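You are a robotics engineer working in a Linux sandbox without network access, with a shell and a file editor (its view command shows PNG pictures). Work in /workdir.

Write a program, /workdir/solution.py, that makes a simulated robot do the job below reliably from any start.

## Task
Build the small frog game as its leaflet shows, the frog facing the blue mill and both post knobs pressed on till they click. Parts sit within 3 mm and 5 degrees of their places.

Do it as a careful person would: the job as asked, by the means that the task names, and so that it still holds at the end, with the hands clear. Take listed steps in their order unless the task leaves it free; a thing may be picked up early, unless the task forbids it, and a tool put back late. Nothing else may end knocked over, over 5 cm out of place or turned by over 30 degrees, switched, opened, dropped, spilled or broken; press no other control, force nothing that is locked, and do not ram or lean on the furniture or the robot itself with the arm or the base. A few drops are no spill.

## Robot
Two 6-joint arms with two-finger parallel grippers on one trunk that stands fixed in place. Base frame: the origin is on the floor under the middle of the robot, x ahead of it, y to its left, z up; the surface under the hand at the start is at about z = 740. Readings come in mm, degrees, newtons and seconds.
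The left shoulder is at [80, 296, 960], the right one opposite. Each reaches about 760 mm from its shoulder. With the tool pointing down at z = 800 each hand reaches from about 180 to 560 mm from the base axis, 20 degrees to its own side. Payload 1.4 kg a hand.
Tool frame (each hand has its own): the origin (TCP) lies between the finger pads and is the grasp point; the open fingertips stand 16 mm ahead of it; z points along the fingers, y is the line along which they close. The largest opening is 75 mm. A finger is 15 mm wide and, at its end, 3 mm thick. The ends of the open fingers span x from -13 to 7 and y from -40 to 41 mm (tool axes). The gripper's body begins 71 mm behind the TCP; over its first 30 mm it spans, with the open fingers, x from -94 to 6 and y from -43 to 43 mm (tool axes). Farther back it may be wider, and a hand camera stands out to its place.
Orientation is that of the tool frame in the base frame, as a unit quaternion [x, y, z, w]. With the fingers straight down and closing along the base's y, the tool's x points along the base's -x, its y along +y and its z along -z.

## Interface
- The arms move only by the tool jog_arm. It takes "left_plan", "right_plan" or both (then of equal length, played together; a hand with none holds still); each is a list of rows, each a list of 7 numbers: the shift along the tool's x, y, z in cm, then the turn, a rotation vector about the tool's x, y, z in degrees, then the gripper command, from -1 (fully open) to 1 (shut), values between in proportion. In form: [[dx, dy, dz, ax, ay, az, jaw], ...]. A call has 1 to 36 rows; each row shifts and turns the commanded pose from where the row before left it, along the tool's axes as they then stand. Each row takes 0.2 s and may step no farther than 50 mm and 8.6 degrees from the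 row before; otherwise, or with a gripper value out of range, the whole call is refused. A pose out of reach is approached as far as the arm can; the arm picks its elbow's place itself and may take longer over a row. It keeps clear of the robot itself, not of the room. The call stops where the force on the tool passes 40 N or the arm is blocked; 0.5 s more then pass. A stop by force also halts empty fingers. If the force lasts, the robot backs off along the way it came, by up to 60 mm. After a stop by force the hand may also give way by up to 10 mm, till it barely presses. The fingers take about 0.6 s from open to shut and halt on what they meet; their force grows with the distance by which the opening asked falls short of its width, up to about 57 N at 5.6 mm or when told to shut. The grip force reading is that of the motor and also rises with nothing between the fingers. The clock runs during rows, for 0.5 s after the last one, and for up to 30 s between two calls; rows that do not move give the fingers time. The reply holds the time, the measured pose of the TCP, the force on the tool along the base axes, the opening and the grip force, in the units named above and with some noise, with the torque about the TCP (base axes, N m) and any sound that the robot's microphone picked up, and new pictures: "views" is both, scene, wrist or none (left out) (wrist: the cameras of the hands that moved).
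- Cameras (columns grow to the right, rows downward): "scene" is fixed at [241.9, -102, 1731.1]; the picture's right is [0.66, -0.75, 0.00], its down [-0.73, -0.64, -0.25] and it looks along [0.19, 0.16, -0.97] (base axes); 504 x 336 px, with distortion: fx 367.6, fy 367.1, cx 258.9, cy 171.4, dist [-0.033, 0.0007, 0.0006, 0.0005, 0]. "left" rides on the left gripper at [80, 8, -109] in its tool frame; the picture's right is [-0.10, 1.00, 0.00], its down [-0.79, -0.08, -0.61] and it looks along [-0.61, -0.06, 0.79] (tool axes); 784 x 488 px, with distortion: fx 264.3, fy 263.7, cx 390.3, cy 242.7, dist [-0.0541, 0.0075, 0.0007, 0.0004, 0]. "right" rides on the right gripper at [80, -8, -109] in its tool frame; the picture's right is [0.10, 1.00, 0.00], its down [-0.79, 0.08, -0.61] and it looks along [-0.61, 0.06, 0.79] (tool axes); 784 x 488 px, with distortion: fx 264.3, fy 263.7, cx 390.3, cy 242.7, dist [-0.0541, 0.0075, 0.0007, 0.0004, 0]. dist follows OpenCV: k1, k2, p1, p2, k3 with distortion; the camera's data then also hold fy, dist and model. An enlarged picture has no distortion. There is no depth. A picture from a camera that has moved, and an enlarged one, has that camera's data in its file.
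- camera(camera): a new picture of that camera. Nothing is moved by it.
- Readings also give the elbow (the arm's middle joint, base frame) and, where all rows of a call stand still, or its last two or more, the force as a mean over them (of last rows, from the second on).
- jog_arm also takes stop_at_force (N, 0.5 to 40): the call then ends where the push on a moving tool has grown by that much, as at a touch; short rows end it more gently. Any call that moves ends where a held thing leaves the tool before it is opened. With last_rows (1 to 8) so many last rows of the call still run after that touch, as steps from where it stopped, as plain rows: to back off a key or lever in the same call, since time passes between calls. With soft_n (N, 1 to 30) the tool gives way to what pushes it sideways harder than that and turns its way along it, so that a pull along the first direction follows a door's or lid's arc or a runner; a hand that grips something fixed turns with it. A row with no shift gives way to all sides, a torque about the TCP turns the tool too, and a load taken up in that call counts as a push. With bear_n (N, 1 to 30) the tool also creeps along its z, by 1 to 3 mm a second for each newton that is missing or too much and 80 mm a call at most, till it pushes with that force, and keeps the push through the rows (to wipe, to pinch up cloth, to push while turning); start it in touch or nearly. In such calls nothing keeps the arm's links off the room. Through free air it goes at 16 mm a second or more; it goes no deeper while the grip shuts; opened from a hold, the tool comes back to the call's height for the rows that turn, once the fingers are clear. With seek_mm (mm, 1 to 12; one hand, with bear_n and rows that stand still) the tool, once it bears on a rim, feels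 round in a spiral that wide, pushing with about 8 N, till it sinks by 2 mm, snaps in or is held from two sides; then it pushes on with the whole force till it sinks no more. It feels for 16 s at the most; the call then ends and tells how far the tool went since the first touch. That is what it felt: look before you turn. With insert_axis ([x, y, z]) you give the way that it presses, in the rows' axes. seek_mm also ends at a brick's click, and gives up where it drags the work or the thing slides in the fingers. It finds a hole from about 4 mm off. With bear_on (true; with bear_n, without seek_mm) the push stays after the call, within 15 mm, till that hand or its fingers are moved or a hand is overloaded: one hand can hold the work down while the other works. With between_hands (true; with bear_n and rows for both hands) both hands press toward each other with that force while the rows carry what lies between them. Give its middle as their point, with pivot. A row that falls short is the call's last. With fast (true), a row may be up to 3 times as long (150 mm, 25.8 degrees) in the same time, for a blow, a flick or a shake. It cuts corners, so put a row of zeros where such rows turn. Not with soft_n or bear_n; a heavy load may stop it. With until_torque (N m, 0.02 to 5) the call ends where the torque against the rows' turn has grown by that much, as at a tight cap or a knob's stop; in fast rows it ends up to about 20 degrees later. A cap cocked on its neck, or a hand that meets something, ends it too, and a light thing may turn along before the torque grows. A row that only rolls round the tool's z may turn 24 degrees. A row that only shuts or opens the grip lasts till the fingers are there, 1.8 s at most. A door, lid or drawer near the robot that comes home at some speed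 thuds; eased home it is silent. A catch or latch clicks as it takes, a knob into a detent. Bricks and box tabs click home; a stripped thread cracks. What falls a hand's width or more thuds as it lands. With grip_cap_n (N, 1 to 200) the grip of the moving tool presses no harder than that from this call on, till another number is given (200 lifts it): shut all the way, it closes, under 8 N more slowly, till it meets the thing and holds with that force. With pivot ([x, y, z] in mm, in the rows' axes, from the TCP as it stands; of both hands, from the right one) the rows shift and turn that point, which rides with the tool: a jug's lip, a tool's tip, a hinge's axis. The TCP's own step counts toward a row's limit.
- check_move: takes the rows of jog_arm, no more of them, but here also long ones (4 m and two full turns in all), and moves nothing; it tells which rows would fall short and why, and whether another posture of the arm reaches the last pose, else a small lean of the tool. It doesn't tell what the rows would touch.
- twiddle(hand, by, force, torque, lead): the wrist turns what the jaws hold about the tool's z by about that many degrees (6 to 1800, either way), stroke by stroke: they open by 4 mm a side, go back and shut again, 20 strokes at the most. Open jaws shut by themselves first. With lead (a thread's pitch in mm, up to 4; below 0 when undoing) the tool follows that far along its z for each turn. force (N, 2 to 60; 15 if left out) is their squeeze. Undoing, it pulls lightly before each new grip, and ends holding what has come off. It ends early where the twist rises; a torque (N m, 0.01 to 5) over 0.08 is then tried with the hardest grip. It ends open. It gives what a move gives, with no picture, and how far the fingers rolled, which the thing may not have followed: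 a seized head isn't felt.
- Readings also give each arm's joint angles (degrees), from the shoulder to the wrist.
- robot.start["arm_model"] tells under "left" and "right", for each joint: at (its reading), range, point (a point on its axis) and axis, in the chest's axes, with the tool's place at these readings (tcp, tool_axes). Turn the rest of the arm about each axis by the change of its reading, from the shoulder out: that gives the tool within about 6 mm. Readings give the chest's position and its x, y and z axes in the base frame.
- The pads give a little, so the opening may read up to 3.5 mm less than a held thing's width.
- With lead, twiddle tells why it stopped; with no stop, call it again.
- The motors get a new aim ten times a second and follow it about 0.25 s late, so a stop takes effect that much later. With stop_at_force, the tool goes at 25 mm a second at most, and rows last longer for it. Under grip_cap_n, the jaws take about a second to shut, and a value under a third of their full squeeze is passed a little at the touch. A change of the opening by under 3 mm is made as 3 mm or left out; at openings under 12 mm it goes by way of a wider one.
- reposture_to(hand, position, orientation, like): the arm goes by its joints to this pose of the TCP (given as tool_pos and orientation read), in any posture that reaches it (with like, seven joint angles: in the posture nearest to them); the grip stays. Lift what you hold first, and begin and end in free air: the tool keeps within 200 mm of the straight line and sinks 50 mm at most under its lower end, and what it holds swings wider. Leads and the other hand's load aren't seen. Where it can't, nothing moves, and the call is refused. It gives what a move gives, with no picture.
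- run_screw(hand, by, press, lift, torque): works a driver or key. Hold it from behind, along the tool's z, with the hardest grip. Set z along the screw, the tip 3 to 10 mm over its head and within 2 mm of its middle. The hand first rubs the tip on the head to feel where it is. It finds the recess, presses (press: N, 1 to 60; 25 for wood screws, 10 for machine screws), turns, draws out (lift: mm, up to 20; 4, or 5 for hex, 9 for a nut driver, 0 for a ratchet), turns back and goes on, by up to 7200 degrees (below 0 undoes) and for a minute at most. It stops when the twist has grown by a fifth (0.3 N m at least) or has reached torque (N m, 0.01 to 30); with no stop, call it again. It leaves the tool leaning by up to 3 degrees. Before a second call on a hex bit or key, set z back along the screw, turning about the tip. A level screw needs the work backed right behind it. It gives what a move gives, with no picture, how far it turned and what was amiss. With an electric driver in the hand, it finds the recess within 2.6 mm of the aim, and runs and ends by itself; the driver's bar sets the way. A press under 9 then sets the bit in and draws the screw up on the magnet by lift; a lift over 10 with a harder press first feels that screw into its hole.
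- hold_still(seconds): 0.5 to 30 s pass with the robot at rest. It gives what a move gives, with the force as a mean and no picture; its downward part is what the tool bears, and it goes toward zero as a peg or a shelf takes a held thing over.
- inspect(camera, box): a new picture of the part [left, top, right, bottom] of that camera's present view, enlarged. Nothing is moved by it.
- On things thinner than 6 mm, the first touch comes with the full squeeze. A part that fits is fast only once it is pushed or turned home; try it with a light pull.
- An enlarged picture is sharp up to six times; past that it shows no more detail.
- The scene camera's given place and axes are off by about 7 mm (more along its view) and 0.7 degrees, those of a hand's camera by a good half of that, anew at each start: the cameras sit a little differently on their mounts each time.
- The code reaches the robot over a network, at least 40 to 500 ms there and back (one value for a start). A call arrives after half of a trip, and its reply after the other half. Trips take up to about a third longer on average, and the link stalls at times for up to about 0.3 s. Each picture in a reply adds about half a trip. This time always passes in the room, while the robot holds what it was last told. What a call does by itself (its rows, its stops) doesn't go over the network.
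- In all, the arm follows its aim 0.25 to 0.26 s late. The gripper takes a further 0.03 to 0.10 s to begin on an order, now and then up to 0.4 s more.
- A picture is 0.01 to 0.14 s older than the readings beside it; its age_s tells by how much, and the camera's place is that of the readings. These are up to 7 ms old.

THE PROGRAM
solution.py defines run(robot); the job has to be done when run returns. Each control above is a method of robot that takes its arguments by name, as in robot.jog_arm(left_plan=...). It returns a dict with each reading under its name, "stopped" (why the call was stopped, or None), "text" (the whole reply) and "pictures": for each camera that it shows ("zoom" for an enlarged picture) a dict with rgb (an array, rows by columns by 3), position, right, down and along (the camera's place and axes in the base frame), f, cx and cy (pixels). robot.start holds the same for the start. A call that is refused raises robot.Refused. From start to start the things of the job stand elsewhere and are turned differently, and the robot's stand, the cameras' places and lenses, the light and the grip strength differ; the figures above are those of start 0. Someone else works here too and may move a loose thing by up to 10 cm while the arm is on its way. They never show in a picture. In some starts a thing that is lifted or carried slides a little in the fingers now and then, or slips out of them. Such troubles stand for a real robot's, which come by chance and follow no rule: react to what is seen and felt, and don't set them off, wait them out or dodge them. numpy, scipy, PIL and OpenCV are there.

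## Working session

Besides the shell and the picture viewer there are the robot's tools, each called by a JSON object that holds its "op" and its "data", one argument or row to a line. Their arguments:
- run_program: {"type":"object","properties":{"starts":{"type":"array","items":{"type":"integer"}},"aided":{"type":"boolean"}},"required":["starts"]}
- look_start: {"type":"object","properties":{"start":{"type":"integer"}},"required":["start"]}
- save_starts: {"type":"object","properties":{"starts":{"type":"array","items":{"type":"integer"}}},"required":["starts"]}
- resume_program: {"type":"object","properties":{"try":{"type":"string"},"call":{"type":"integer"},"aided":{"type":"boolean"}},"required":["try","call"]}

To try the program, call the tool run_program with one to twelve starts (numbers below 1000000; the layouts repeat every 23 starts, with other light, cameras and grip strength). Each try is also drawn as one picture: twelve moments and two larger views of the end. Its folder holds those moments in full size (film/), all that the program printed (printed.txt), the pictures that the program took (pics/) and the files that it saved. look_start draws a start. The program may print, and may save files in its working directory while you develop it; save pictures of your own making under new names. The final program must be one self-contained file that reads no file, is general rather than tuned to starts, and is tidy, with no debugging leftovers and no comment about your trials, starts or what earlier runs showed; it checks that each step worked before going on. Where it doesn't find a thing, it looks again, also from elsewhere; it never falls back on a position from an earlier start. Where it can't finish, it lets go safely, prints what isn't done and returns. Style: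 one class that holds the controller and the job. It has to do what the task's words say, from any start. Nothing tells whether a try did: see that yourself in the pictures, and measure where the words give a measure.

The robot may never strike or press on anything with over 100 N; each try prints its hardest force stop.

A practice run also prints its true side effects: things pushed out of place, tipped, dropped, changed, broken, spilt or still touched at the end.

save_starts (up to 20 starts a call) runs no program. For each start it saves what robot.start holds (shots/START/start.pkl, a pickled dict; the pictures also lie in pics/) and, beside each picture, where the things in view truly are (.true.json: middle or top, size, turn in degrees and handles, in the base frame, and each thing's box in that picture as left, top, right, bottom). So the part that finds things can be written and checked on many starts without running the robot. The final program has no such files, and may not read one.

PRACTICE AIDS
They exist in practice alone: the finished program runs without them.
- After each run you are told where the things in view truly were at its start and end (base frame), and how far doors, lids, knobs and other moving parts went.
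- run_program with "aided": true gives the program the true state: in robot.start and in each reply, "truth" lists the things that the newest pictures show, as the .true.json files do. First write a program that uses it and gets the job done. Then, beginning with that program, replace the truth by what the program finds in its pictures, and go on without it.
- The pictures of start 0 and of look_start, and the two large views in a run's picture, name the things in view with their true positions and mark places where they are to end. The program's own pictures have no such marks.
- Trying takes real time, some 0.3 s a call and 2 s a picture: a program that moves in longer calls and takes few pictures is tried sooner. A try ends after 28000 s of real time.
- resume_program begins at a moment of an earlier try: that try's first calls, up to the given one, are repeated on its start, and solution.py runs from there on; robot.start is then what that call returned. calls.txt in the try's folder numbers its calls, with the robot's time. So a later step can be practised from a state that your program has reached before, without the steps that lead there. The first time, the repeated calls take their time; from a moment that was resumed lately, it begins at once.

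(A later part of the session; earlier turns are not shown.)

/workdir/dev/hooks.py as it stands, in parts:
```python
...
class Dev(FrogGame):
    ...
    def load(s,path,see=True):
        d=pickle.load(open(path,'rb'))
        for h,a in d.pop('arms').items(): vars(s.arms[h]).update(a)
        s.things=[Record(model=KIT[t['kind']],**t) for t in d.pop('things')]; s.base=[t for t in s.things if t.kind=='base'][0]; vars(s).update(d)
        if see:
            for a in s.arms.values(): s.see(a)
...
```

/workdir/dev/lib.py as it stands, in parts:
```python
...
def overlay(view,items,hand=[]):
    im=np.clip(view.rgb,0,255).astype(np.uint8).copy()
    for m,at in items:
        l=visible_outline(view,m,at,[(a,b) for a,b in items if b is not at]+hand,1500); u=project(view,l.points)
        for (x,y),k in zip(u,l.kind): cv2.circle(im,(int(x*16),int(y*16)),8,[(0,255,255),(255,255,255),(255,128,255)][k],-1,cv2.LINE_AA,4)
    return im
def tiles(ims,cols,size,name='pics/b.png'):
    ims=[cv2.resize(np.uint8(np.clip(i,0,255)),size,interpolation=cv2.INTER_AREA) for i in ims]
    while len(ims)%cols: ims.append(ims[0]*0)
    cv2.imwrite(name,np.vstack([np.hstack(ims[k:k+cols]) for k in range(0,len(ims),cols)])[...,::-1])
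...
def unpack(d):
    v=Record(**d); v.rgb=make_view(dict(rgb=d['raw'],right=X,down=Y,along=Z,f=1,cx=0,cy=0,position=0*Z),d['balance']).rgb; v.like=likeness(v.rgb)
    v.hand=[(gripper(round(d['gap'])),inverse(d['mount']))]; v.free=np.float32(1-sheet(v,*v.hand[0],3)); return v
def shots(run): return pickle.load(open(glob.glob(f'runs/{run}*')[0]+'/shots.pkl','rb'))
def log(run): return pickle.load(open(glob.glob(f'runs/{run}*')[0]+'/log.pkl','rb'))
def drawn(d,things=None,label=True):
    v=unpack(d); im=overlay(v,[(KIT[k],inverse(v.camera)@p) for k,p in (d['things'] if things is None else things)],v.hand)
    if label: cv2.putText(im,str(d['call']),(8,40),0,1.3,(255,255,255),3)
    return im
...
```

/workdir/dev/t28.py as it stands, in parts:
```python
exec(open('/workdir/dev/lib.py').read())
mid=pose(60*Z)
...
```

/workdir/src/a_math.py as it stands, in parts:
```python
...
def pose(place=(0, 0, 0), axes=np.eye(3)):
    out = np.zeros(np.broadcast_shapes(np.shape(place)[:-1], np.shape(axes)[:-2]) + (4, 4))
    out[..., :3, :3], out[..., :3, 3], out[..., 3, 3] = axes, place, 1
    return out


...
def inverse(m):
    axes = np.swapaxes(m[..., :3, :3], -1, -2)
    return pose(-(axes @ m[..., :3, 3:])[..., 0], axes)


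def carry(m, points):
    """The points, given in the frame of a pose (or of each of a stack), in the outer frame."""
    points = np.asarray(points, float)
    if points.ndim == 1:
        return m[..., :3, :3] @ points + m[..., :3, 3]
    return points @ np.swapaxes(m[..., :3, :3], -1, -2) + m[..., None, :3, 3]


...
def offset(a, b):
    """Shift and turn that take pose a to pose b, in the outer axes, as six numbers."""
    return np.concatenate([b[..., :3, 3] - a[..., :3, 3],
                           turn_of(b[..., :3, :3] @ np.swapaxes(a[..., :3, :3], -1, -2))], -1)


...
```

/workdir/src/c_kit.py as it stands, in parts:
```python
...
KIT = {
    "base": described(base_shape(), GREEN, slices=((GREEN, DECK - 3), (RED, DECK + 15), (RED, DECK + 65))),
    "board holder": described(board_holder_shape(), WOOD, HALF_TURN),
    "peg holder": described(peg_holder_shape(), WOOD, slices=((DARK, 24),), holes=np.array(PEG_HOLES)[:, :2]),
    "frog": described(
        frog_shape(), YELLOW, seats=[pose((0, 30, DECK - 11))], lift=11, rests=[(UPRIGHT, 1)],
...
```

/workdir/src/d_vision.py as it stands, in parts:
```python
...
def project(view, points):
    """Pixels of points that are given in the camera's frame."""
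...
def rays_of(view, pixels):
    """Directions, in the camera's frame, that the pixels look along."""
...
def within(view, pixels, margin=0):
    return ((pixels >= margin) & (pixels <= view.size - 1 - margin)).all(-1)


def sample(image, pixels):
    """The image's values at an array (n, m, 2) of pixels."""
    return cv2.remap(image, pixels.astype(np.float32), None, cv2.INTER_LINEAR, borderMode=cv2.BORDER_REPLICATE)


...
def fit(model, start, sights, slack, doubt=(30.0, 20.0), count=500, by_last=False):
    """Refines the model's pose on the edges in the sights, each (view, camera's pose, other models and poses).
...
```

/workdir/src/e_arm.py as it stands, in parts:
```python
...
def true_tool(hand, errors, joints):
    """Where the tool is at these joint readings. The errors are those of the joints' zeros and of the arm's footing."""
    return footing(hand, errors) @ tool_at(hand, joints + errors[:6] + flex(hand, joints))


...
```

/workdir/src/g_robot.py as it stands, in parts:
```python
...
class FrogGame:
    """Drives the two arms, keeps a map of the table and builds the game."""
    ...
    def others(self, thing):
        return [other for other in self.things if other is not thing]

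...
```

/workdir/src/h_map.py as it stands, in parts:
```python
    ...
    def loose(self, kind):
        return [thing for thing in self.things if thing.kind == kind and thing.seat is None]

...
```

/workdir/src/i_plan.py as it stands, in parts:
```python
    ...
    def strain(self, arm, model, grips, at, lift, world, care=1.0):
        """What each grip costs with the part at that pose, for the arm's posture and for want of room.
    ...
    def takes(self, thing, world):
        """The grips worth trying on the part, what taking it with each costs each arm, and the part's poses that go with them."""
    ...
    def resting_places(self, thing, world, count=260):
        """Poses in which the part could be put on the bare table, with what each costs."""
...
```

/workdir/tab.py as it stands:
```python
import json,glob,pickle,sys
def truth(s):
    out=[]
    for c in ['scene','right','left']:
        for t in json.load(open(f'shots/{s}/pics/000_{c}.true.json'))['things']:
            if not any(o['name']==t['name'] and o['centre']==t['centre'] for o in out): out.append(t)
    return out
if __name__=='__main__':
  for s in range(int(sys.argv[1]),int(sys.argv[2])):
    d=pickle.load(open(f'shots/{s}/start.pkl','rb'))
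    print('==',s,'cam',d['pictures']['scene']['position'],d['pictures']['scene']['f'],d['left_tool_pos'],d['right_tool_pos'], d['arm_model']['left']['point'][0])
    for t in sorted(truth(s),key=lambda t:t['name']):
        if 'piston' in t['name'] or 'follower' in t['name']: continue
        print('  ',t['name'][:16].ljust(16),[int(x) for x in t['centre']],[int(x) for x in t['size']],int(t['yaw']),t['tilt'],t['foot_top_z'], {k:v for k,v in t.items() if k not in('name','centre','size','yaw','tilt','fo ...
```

```bash
cd /workdir && export OMP_NUM_THREADS=1 && cat >> dev/lib.py <<'E'
def state(run,call=None):
    d=glob.glob(f'runs/{run}*')[0]; f=sorted(glob.glob(d+'/state_*.pkl')); f=f[-1] if call is None else d+'/state_%03d.pkl'%call
    g=FrogGame(Record(start=log(run)[0])); D=pickle.load(open(f,'rb'))
    for h,a in D.pop('arms').items(): vars(g.arms[h]).update(a)
    g.things=[Record(model=KIT[t['kind']],**t) for t in D.pop('things')]; g.base=[t for t in g.things if t.kind=='base'][0]; vars(g).update(D); return g
E
cat dev/t21.py; cat > dev/t30.py <<'E'
exec(open('/workdir/dev/lib.py').read())
g=state('017'); f=g.loose('frog')[0]
G=g.takes(f,g.others(f)); print(len(G.cost),np.isfinite(G.take).sum(0),G.take.min(0))
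later=g.others(f)
for a in g.arms.values():
    c,_=g.strain(a,f.model,G,g.base.pose@f.model.seats[0],19,later); print(np.isfinite(c).sum(),c.min())
P,C=g.resting_places(f,later); print(len(P),g.bare.sum())
S=[d for d in shots('017') if d['dist'] is None]; ims=[]
for d in S:
    v=unpack(d); u=project(v,carry(inverse(v.camera)@f.pose,f.model.middle))
    if within(v,u,100): ims.append(drawn(d,[(t.kind,t.pose) for t in g.things]))
tiles(ims+[np.repeat(g.bare[::-1,::-1,None],3,2)*255],2,(784,488))
E
python3 dev/t30.py
```

```text
exec(open('dev/lib.py').read())
from tab import truth
NAMES={'small frog game base':'base','brass frog':'frog','blue mill':'mill','yellow bridge':'bridge','sloping side board':'side board','lettered back board':'back board','top rail':'rail','yellow sun':'sun','post knob':'knob','board holder':'board holder','peg holder':'peg holder'}
class R:
    def __init__(s,st): s.start=pickle.load(open(f'shots/{st}/start.pkl','rb'))
def world(st):
    g=FrogGame(R(st))
    for t in truth(st):
        k=NAMES.get(t['name'])
        if not k: continue
        m=KIT[k]; ax=turn(t['yaw']*Z)
        if (t['tilt'] or 0)>80: ax=ax@(turn(90*Y) if k=='bridge' and t['centre'][2]>755 else turn(90*X))
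        at=pose(t['centre'],ax)@pose(-m.middle); th=g.add(k,settled(m,at) if t['centre'][2]<785 else at)
        if k=='base': g.base=th; th.pose=levelled(at)
    G=table_grid(4.); feet=np.vstack([carry(t.pose,t.model.corners) for t in g.things]); g.bare=((G[...,:2]>feet[:,:2].min(0))&(G[...,:2]<feet[:,:2].max(0))).all(-1)&(G[...,0]<g.base.pose[0,3]+150)
    return g
def show(g,m):
    T=(m.goal if m.seat is None else g.base.pose@m.goal)@m.grip.pose
    return '%s%s w%d c%.1f t%d/%d%s'%(m.thing.kind[:4],m.arm.name[0].upper(),m.grip.width,m.cost,np.degrees(np.arccos(-(m.start@m.grip.pose)[2,2])),np.degrees(np.arccos(-T[2,2])),'' if m.seat is not None else ' >(%d,%d,%d)'%(*m.goal[:2,3],np.degrees(np.arccos(np.clip(m.goal[2,2],-1,1)))))
if __name__=='__main__':
  for st in map(int,sys.argv[1:]):
    g=world(st); out=[]; t0=time.time()
    for kind in ORDER:
        for _ in range(4):
            th=g.shut_in(kind)
            if not th: break
            m=g.plan(th,True)
            if not m: out.append('STUCK '+th.kind); break
            out.append('aside '+show(g,m)); th.pose=m.goal
        for _ in range(4):
            ms=[m for m in (g.plan(t) for t in g.loose(kind)) if m]
            if not ms:
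                out.append('FAIL '+kind); th=g.loose(kind)[0]; th.seat=g.free_seats(kind)[0]; th.pose=g.base.pose@th.model.seats[th.seat]; break
            m=min(ms,key=lambda m:m.cost); out.append(show(g,m))
            m.thing.pose,m.thing.seat=(m.goal if m.seat is None else g.base.pose@m.goal),m.seat
            if m.seat is not None: break
    print(st,'%.0fs'%(time.time()-t0),' | '.join(out),flush=True)
519 [5 0] [8.9 inf]
33 0.11856926523914736
53 0.008673934346989974
257 15850
```

View /workdir/pics/b.png

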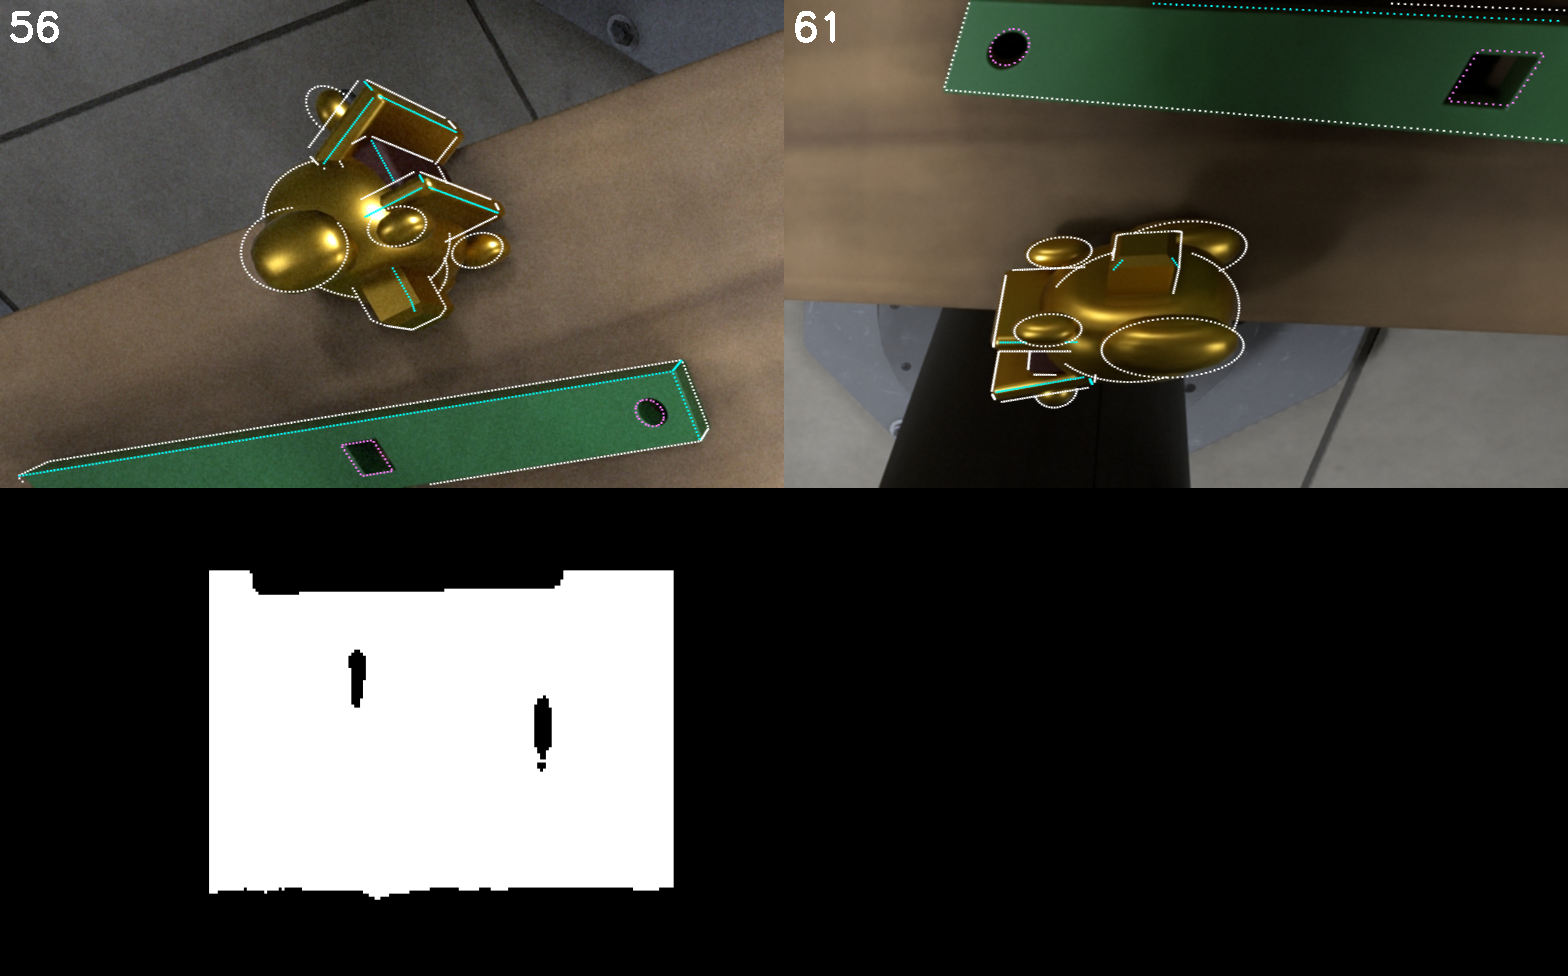

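{"op": "run_program", "data": {
  "starts": [6]
}}

```text
start 6: the program ran to its end; ended at 240 s after 151 calls; force stops 0; side effects: fg frog is still touched; picture: runs/018_start6/film.png
truly, at the start (base frame, mm): small frog game base middle [446.0, 58.0, 818.0], turned -94.0 degrees; brass frog middle [310.0, -201.0, 764.0], turned 63.0 degrees; blue mill middle [389.0, -223.0, 753.0], turned 103.0 degrees; yellow bridge middle [275.0, -47.0, 760.0], turned -55.0 degrees; sloping side board middle [526.0, 272.0, 785.0], turned -25.0 degrees; yellow bridge middle [456.0, -166.0, 760.0], turned 30.0 degrees; sloping side board middle [541.0, 307.0, 785.0], turned -25.0 degrees; lettered back board middle [557.0, 341.0, 794.0], turned -25.0 degrees; top rail middle [312.0, 70.0, 746.0], turned -90.0 degrees; yellow sun middle [603.0, 81.0, 766.0], turned -132.0 degrees; post knob middle [289.0, 306.0, 753.0], turned 91.0 degrees; post knob middle [342.0, 290.0, 753.0], turned 65.0 degrees; peg holder middle [415.0, -110.0, 752.0], turned -90.0 degrees; board holder middle [541.0, 307.0, 754.0], turned -25.0 degrees
truly, at the end (base frame, mm): small frog game base middle [446.0, 58.0, 818.0], turned -94.0 degrees; brass frog middle [464.0, 53.0, 819.0], turned -95.0 degrees; blue mill middle [389.0, -223.0, 753.0], turned 103.0 degrees; yellow bridge middle [275.0, -47.0, 760.0], turned -55.0 degrees; sloping side board middle [526.0, 272.0, 785.0], turned -25.0 degrees; yellow bridge middle [456.0, -166.0, 760.0], turned 30.0 degrees; sloping side board middle [541.0, 307.0, 785.0], turned -25.0 degrees; lettered back board middle [557.0, 341.0, 794.0], turned -25.0 degrees; top rail middle [312.0, 70.0, 746.0], turned -90.0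 degrees; yellow sun middle [603.0, 81.0, 766.0], turned -132.0 degrees; post knob middle [289.0, 306.0, 753.0], turned 91.0 degrees; post knob middle [342.0, 290.0, 753.0], turned 65.0 degrees; peg holder middle [415.0, -110.0, 752.0], turned -90.0 degrees; board holder middle [541.0, 307.0, 754.0], turned -25.0 degrees; frog game leaflet middle [751.0, -24.0, 873.0], turned -87.0 degrees; brass follower middle [340.0, 650.0, 745.0], turned -90.0 degrees
63 760 y30 t0) mill(388 -221 753 y-77 t0) knob(340 296 753 y83 t0) knob(286 312 753 y72 t0) frog(308 -198 766 y63 t1) missing []
== call 61 t=106 cpu=44 PICK frog right w32 d4 sq1 c5.3 tilt 7 from (303 -196 740 y63 t1) to (549 -199 740 y-14 t0)
base moved [ 1.9 -2.5  2.2 -0.1  0.  -0.1]
confirm frog 0.5 218 [ 1.6 -1.8 -4.3 -0.1 -1.5 -0.1]
confirm frog 0.47 672 [-0.3 -0.2  4.   0.6  1.6  0.1]
gripped frog 31.8 37.0 1.3
in hand frog 0.41 490 [ 0.7  0.3  0.8 -0.2 -0.2 -0.6]
in hand frog 0.42 488 [-0.4  0.4 -0.1 -0.   0.5  0.2]
confirm frog 0.48 440 [-0.6  1.1 -0.3 -1.1 -0.5  0.3]
== call 83 t=148 cpu=49 PICK frog right w32 d4 sq1 c0.2 tilt 23 from (301 -203 740 y20 t1) to 0
confirm frog 0.38 280 [-4.2  5.5  0.   1.   1.3 -0.2]
confirm frog 0.39 903 [ 2.4 -2.8  2.  -1.2 -1.   0.3]
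gripped frog 31.8 37.3 1.0
in hand frog 0.4 585 [ 0.   0.2  0.3  1.7 -0.2  0.1]
in hand frog 0.4 581 [-1.8 -0.7  1.   0.3  0.5  0.3]
in hand frog 0.28 588 [-0.2  0.1  0.  -0.1  0.1 -0.2]
hover frog [-0.7 -3.1 17.  -0.1  1.2  0.2] 3.25
in hand frog 0.29 594 [-1.4 -1.4  6.7  0.5  0.7  0.4]
hover frog [ 1.9  0.4  9.2 -0.3  1.   0.1] 2.21
entered 7.7 [-0.8  2.   7.7  0.4 -0.  -0.2] [ 0.8 -0.4 -1. ]
lowered 4.8 [ 1.6  2.5  4.9  0.2 -0.5  0.1] [2.2 2.3 1.1]
lowered 4.0 [ 2.5  1.3  4.   0.5 -0.6  0. ] [-3.8 -2.4  4. ]
in hand frog 0.24 694 [10.   2.5 -1.3 -0.6  9.4  0.5]
base moved [-2.2  2.2  0.6  0.1 -0.  -0. ]
hover frog [-10.6   2.1  15.3   1.3   9.6  -0. ] 10.89
in hand frog 0.29 594 [-12.1  -1.5   0.5   0.3  -9.8  -0.7]
hover frog [ 8.4 -1.8 24.7 -1.2 -9.6  0. ] 8.64
in hand frog 0.28 593 [ 3.6  1.4 -0.2  0.2  0.3 -0.1]
hover frog [-1.2  1.3 16.5 -0.1  0.4 -0.1] 1.8
entered 6.4 [ 0.3  1.2  6.4  0.3 -0.1  0. ] [0.3 0.  0.3]
lowered 5.0 [ 1.4  1.6  5.   0.3 -0.4  0. ] [-0.8 -0.4  1. ]
lowered 4.7 [ 1.7  1.6  4.7  0.3 -0.5  0.2] [-2.8 -2.1  1. ]
in hand frog 0.28 589 [-0.5 -0.  -0.6  0.1 -0.2  0.2]
hover frog [-1.5  0.1 17.5  0.   0.4  0.1] 1.55
entered 6.2 [ 1.  -0.7  6.2 -0.  -0.1 -0.2] [ 3.   1.3 -0.6]
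lowered 5.2 [ 0.1  1.4  5.2  0.2 -0.1 -0.1] [2.4 2.4 2.3]
lowered 4.7 [ 0.2  1.9  4.8 -0.  -0.3  0.3] [2.  2.5 6. ]
in hand frog 0.26 594 [-1.1  1.1 -0.6 -0.1 -0.   0.3]
hover frog [-1.8 -2.  16.8 -0.3  0.5 -0. ] 2.7
entered 6.5 [-0.4  1.9  6.5  0.1  0.  -0.2] [-0.5 -1.1  0. ]
lowered 6.4 [ 0.7  0.8  6.4  0.1 -0.1  0.1] [-0.8 -1.1  2.9]
lowered 6.1 [ 1.3  0.4  6.1  0.1 -0.2  0.1] [1.1 1.7 6.1]
EXC Trouble('the frog does not go into its place') [('seat', 1790)]
end call 151 t=240 cpu=57
```

```bash
cd /workdir && export OMP_NUM_THREADS=1 && cat > dev/sh.py <<'E'
# usage: sh.py run call call ... [-r raw]
exec(open('/workdir/dev/lib.py').read())
run=sys.argv[1]; S=shots(run); raw='-r' in sys.argv; A=[a for a in sys.argv[2:] if a!='-r']
if not A: print([(d['call'],'z' if d['dist'] is None else 'w',d['arm'][0],(d['held'] or '')[:4]) for d in S if d['call']>55]); sys.exit()
ims=[]
for c in A:
    d=[d for d in S if d['call']==int(c)][0]; ims.append(drawn(d,[] if raw else None))
tiles(ims,2 if len(ims)<=4 else 3,(784,488) if len(ims)<=4 else (640,398))
E
python3 dev/sh.py 018
```

```text
[(56, 'z', 'l', ''), (57, 'z', 'l', ''), (59, 'z', 'l', ''), (60, 'z', 'l', ''), (61, 'z', 'l', ''), (65, 'w', 'r', ''), (67, 'z', 'r', ''), (72, 'z', 'r', 'frog'), (74, 'w', 'r', 'frog'), (76, 'z', 'r', 'frog'), (83, 'z', 'r', ''), (86, 'w', 'r', ''), (88, 'z', 'r', ''), (93, 'z', 'r', 'frog'), (95, 'w', 'r', 'frog'), (96, 'z', 'r', 'frog'), (98, 'w', 'r', 'frog'), (99, 'z', 'r', 'frog'), (104, 'w', 'r', 'frog'), (105, 'z', 'r', 'frog'), (114, 'w', 'r', 'frog'), (115, 'z', 'r', 'frog'), (120, 'w', 'r', 'frog'), (121, 'z', 'r', 'frog'), (126, 'w', 'r', 'frog'), (127, 'z', 'r', 'frog'), (136, 'w', 'r', 'frog'), (137, 'z', 'r', 'frog'), (144, 'w', 'r', 'frog'), (145, 'z', 'r', 'frog')]
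```

```bash
cd /workdir && export OMP_NUM_THREADS=1 && python3 dev/sh.py 018 88 93 96 98 99 105 115 121 145
```

```text
(no output)
```

View /workdir/pics/b.png

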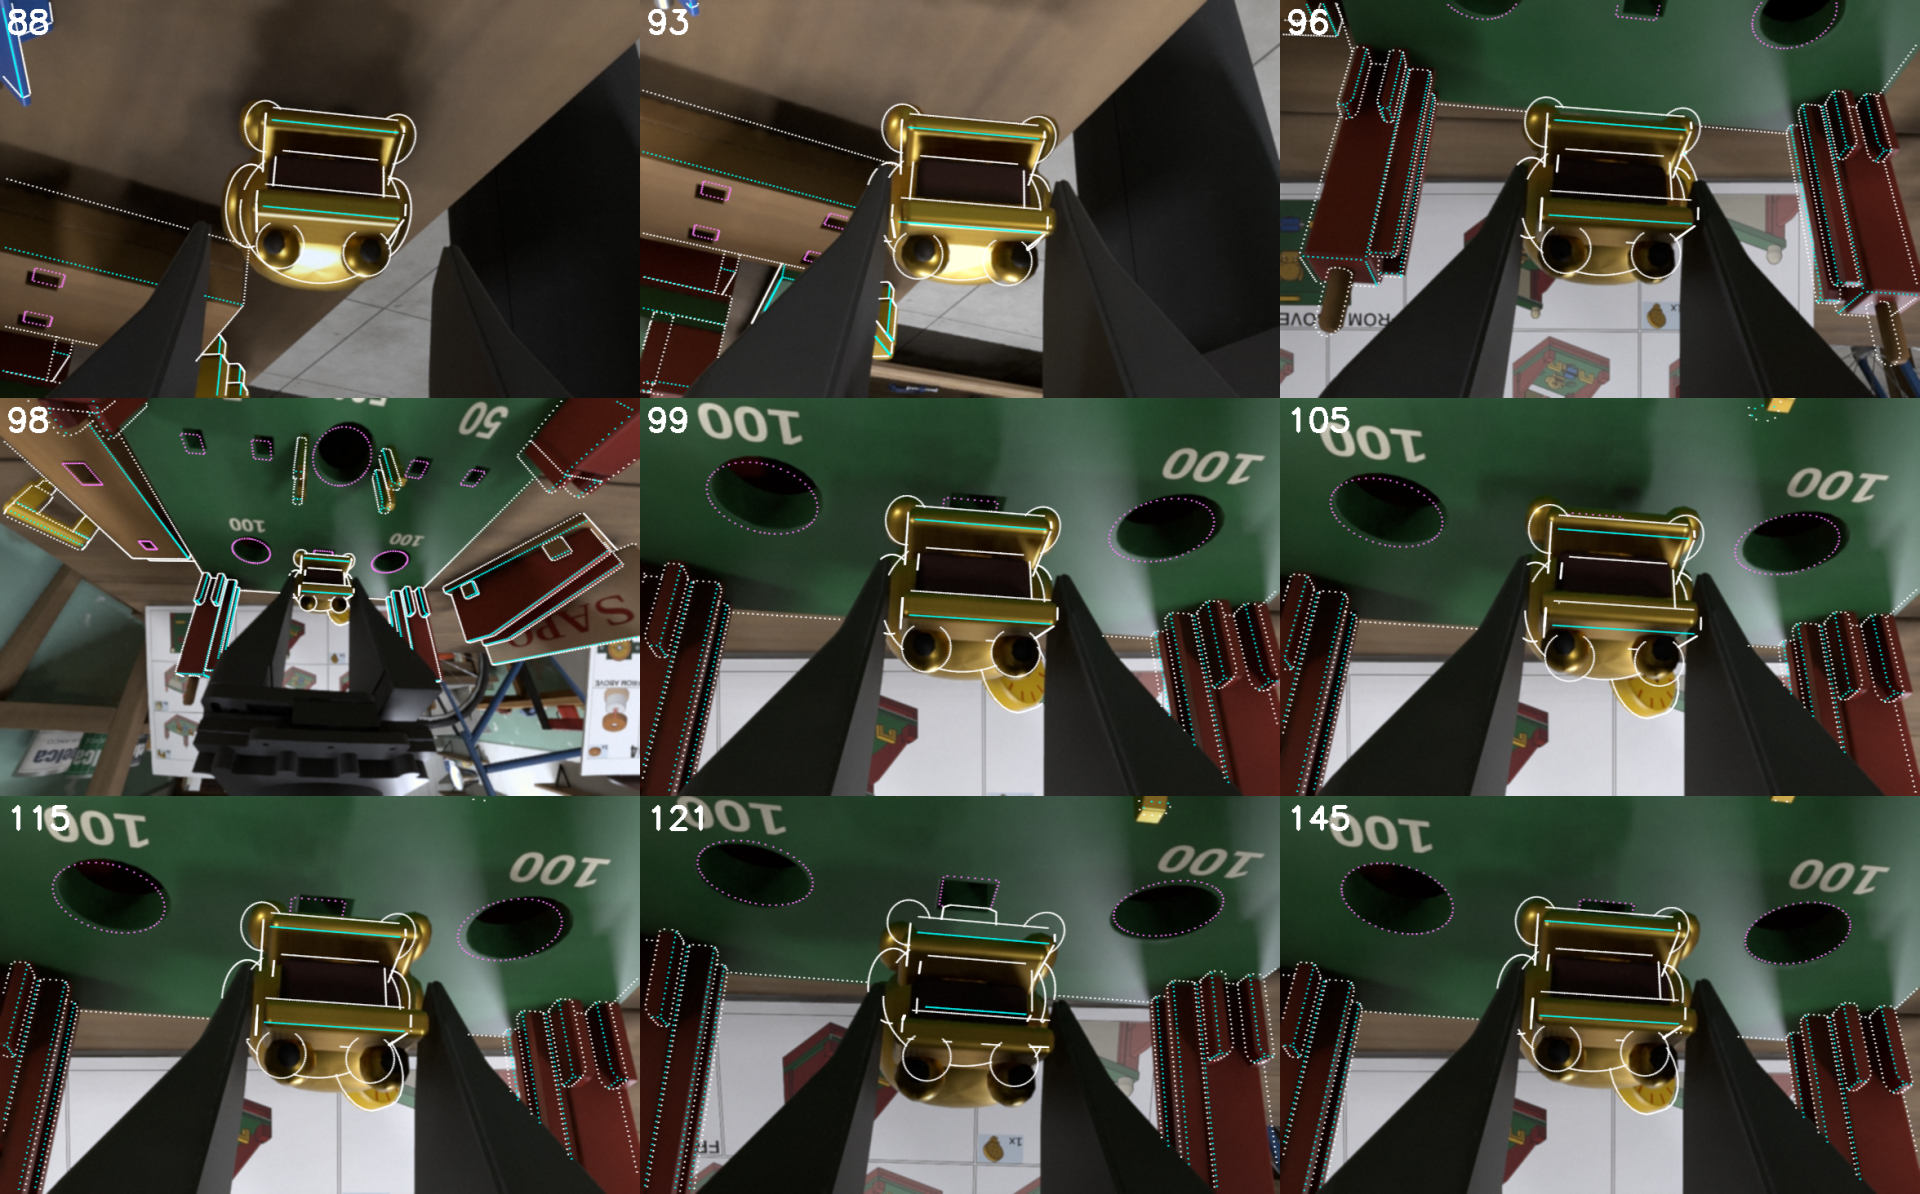

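```bash
cd /workdir && export OMP_NUM_THREADS=1 && cat > dev/t31.py <<'E'
exec(open('/workdir/dev/lib.py').read())
S={d['call']:d for d in shots('018')}; ims=[]
for c in (93,99,105,115,121,145):
    v=unpack(S[c]); ref=unpack(S[99])
    g=np.stack(np.meshgrid(np.linspace(230,570,680),np.linspace(80,400,640)),-1)
    im=sample(v.rgb,project(v,rays_of(ref,g)@(inverse(v.camera)@v.camera)[:3,:3].T)) if 0 else None
    # rays in the frame of the wide camera
    def torig(d): return inverse(true_tool(d['arm'],np.zeros(18),d['joints']))
    print(c,v.focal,v.centre)
    im=sample(v.rgb,project(v,100*rays_of(ref,g)))
    im=np.uint8(np.clip(im*1.3,0,255))
    for k in range(0,680,80): cv2.line(im,(k,0),(k,640),(255,255,255),1); cv2.line(im,(0,k),(680,k),(255,255,255),1)
    ims.append(im)
tiles(ims,3,(640,602))
E
python3 dev/t31.py
```

```text
93 [747.7 747.7] [388.6 287.4]
99 [755.8 755.8] [388.5 283.5]
105 [759.5 759.5] [388.5 282.2]
115 [793.1 793.1] [396.3 297.7]
121 [769.5 769.5] [382.5 318.7]
145 [780.5 780.5] [383.9 293.8]
```

View /workdir/pics/b.png

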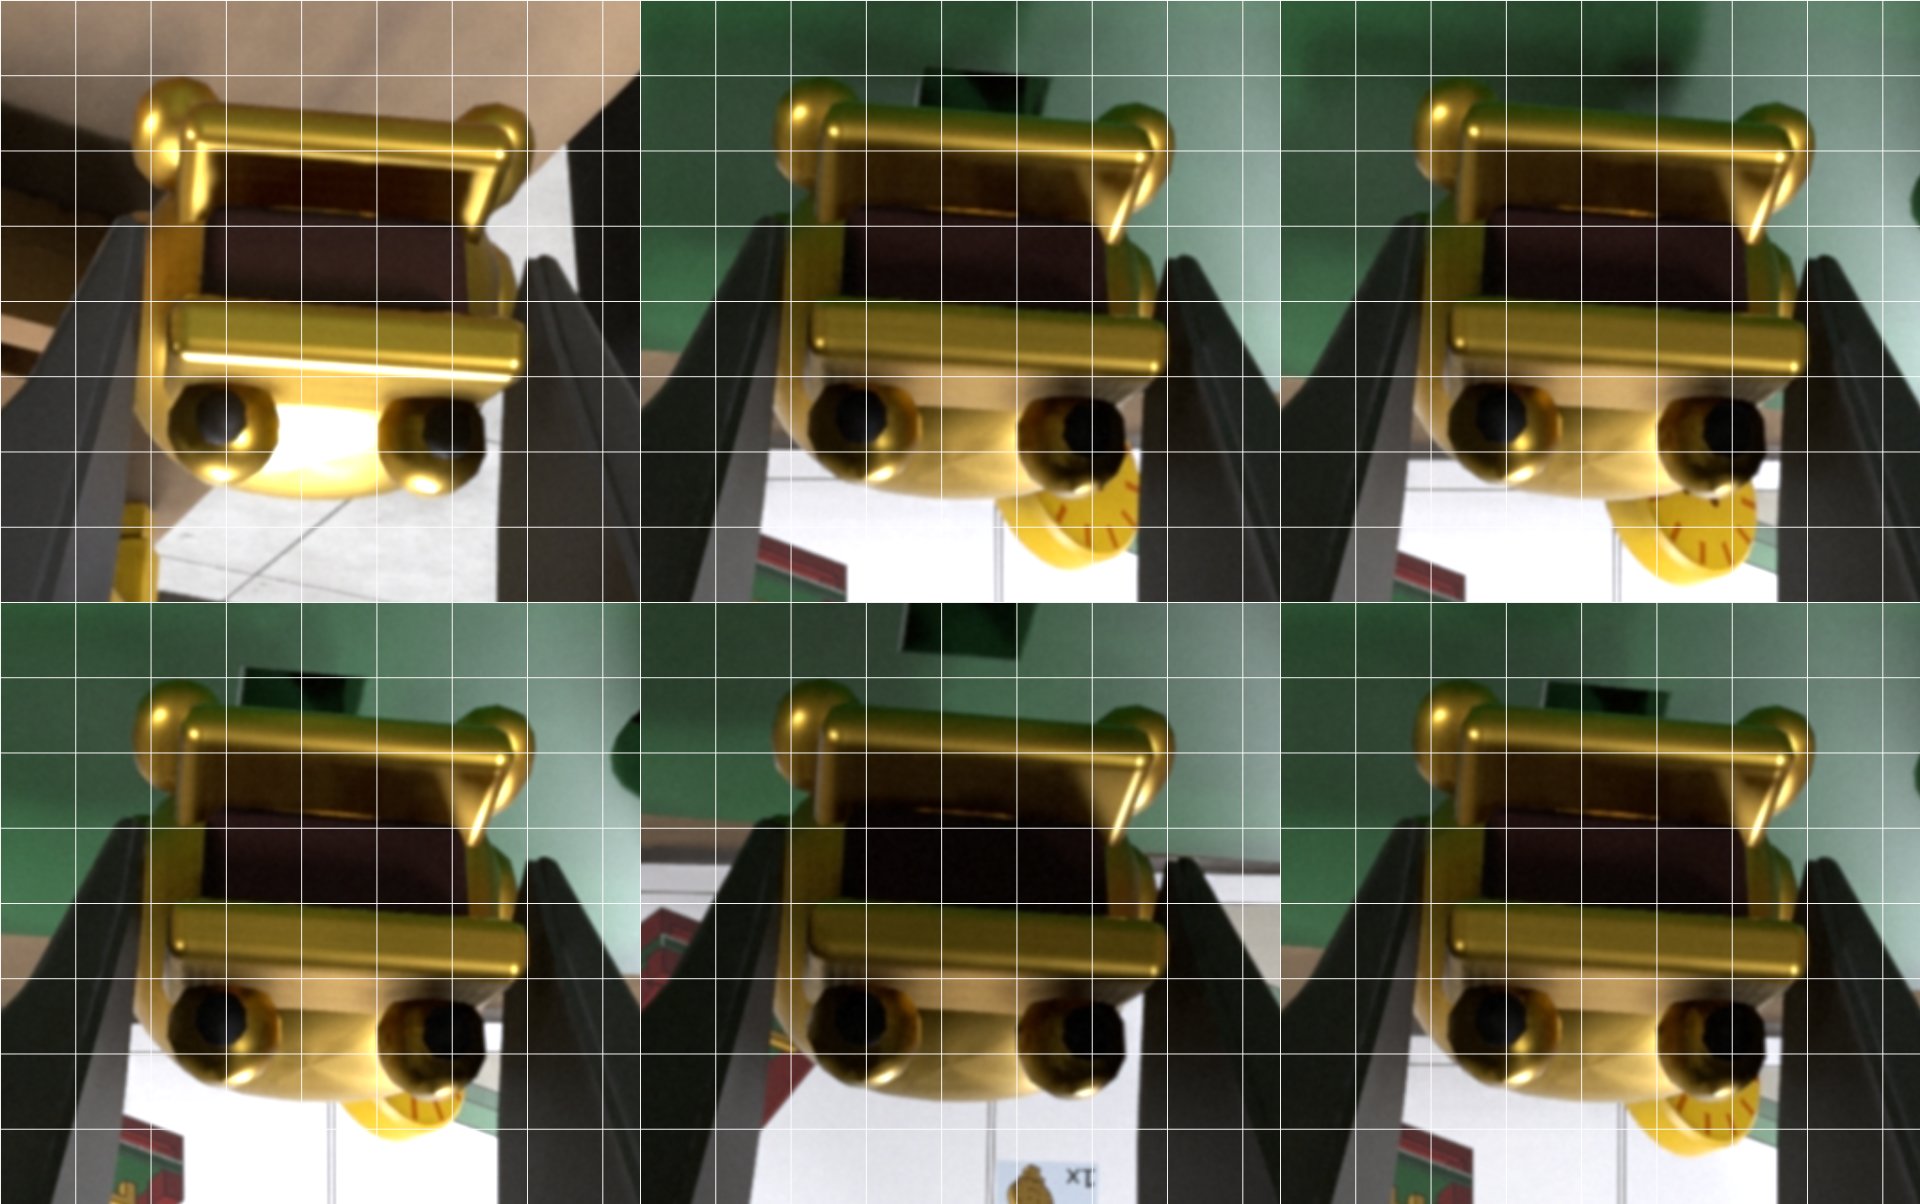

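```bash
cd /workdir && export OMP_NUM_THREADS=1 && python3 -c "
import json;print(json.dumps(json.load(open('shots/6/pics/000_scene.true.json')))[:900])"; cat > dev/t32.py <<'E'
exec(open('/workdir/dev/lib.py').read())
S={d['call']:d for d in shots('018')}
def held(d): return [p for k,p in d['things'] if k==d['held']][0]
def run(calls,ref,kind,slack,show=False):
    start=inverse(S[ref]['camera'])@held(S[ref]); m=KIT[kind]; mid=pose(m.middle); ims=[]; out=[]
    for c in calls:
        v=unpack(S[c]); r=fit(m,start,[(v,np.eye(4),v.hand)],slack,(5,5),900)
        out.append(offset(start@mid,r.pose@mid)); ims.append(overlay(v,[(m,r.pose)],v.hand)[60:420,200:600])
        if show: print(c,round(r.share,2),out[-1])
    print('slack',slack,'mean',np.mean(out,0),'sd',np.std(out,0))
    if show: tiles(ims,3,(660,594))
if __name__=='__main__':
  for s in (1,2,4): run((93,96,99,105,115,121,127,137,145),96,'frog',s,s==2)
E
python3 dev/t32.py
```

```text
{"time_s": 0.0, "things": [{"name": "small frog game base", "centre": [446.0, 58.0, 818.0], "size": [220.0, 190.0, 157.0], "yaw": -94.0, "tilt": 0, "foot_top_z": [740.0, 897.0], "box": [205, 104, 300, 185]}, {"name": "brass frog", "centre": [310.0, -201.0, 764.0], "size": [51.0, 56.0, 48.0], "yaw": 63.0, "tilt": 0, "foot_top_z": [740.0, 788.0], "box": [290, 230, 307, 249]}, {"name": "blue mill", "centre": [389.0, -223.0, 753.0], "size": [54.0, 25.0, 25.0], "yaw": 103.0, "tilt": 0, "foot_top_z": [740.0, 765.0], "box": [307, 217, 323, 231]}, {"name": "yellow bridge", "centre": [275.0, -47.0, 760.0], "size": [46.0, 12.0, 40.0], "yaw": -55.0, "tilt": 0, "foot_top_z": [740.0, 780.0], "box": [240, 217, 255, 223]}, {"name": "sloping side board", "centre": [526.0, 272.0, 785.0], "size": [144.0, 8.0, 70.0], "yaw": -25.0, "tilt": 0, "foot_top_z":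 [750.0, 820.0], "box": [195, 89, 233, 120]}, {"name
slack 1 mean [-0.37 -0.04  0.64  0.71  0.06 -0.14] sd [0.08 0.19 0.37 0.25 0.13 0.14]
93 0.17 [-0.69  1.13  2.28 -1.76  0.01  0.31]
96 0.38 [-0.79  0.85  2.33  0.69 -0.3   0.02]
99 0.2 [-0.65  0.23  2.12  1.59 -0.03  0.21]
105 0.22 [-0.72  0.42  1.97  1.21 -0.12  0.29]
115 0.2 [-0.67  0.23  2.07  1.76 -0.06  0.27]
121 0.26 [-0.8   0.35  2.26  1.7  -0.41  0.3 ]
127 0.21 [-0.73  0.41  2.03  1.37 -0.2   0.22]
137 0.23 [-0.66  0.47  1.88  1.45  0.02  0.15]
145 0.2 [-0.61  0.14  2.25  1.99  0.05  0.31]
slack 2 mean [-0.7   0.47  2.13  1.11 -0.11  0.23] sd [0.06 0.3  0.15 1.07 0.15 0.09]
slack 4 mean [-0.74  0.86  1.63  0.78  0.03  0.11] sd [0.1  0.19 0.35 0.31 0.39 0.12]
```

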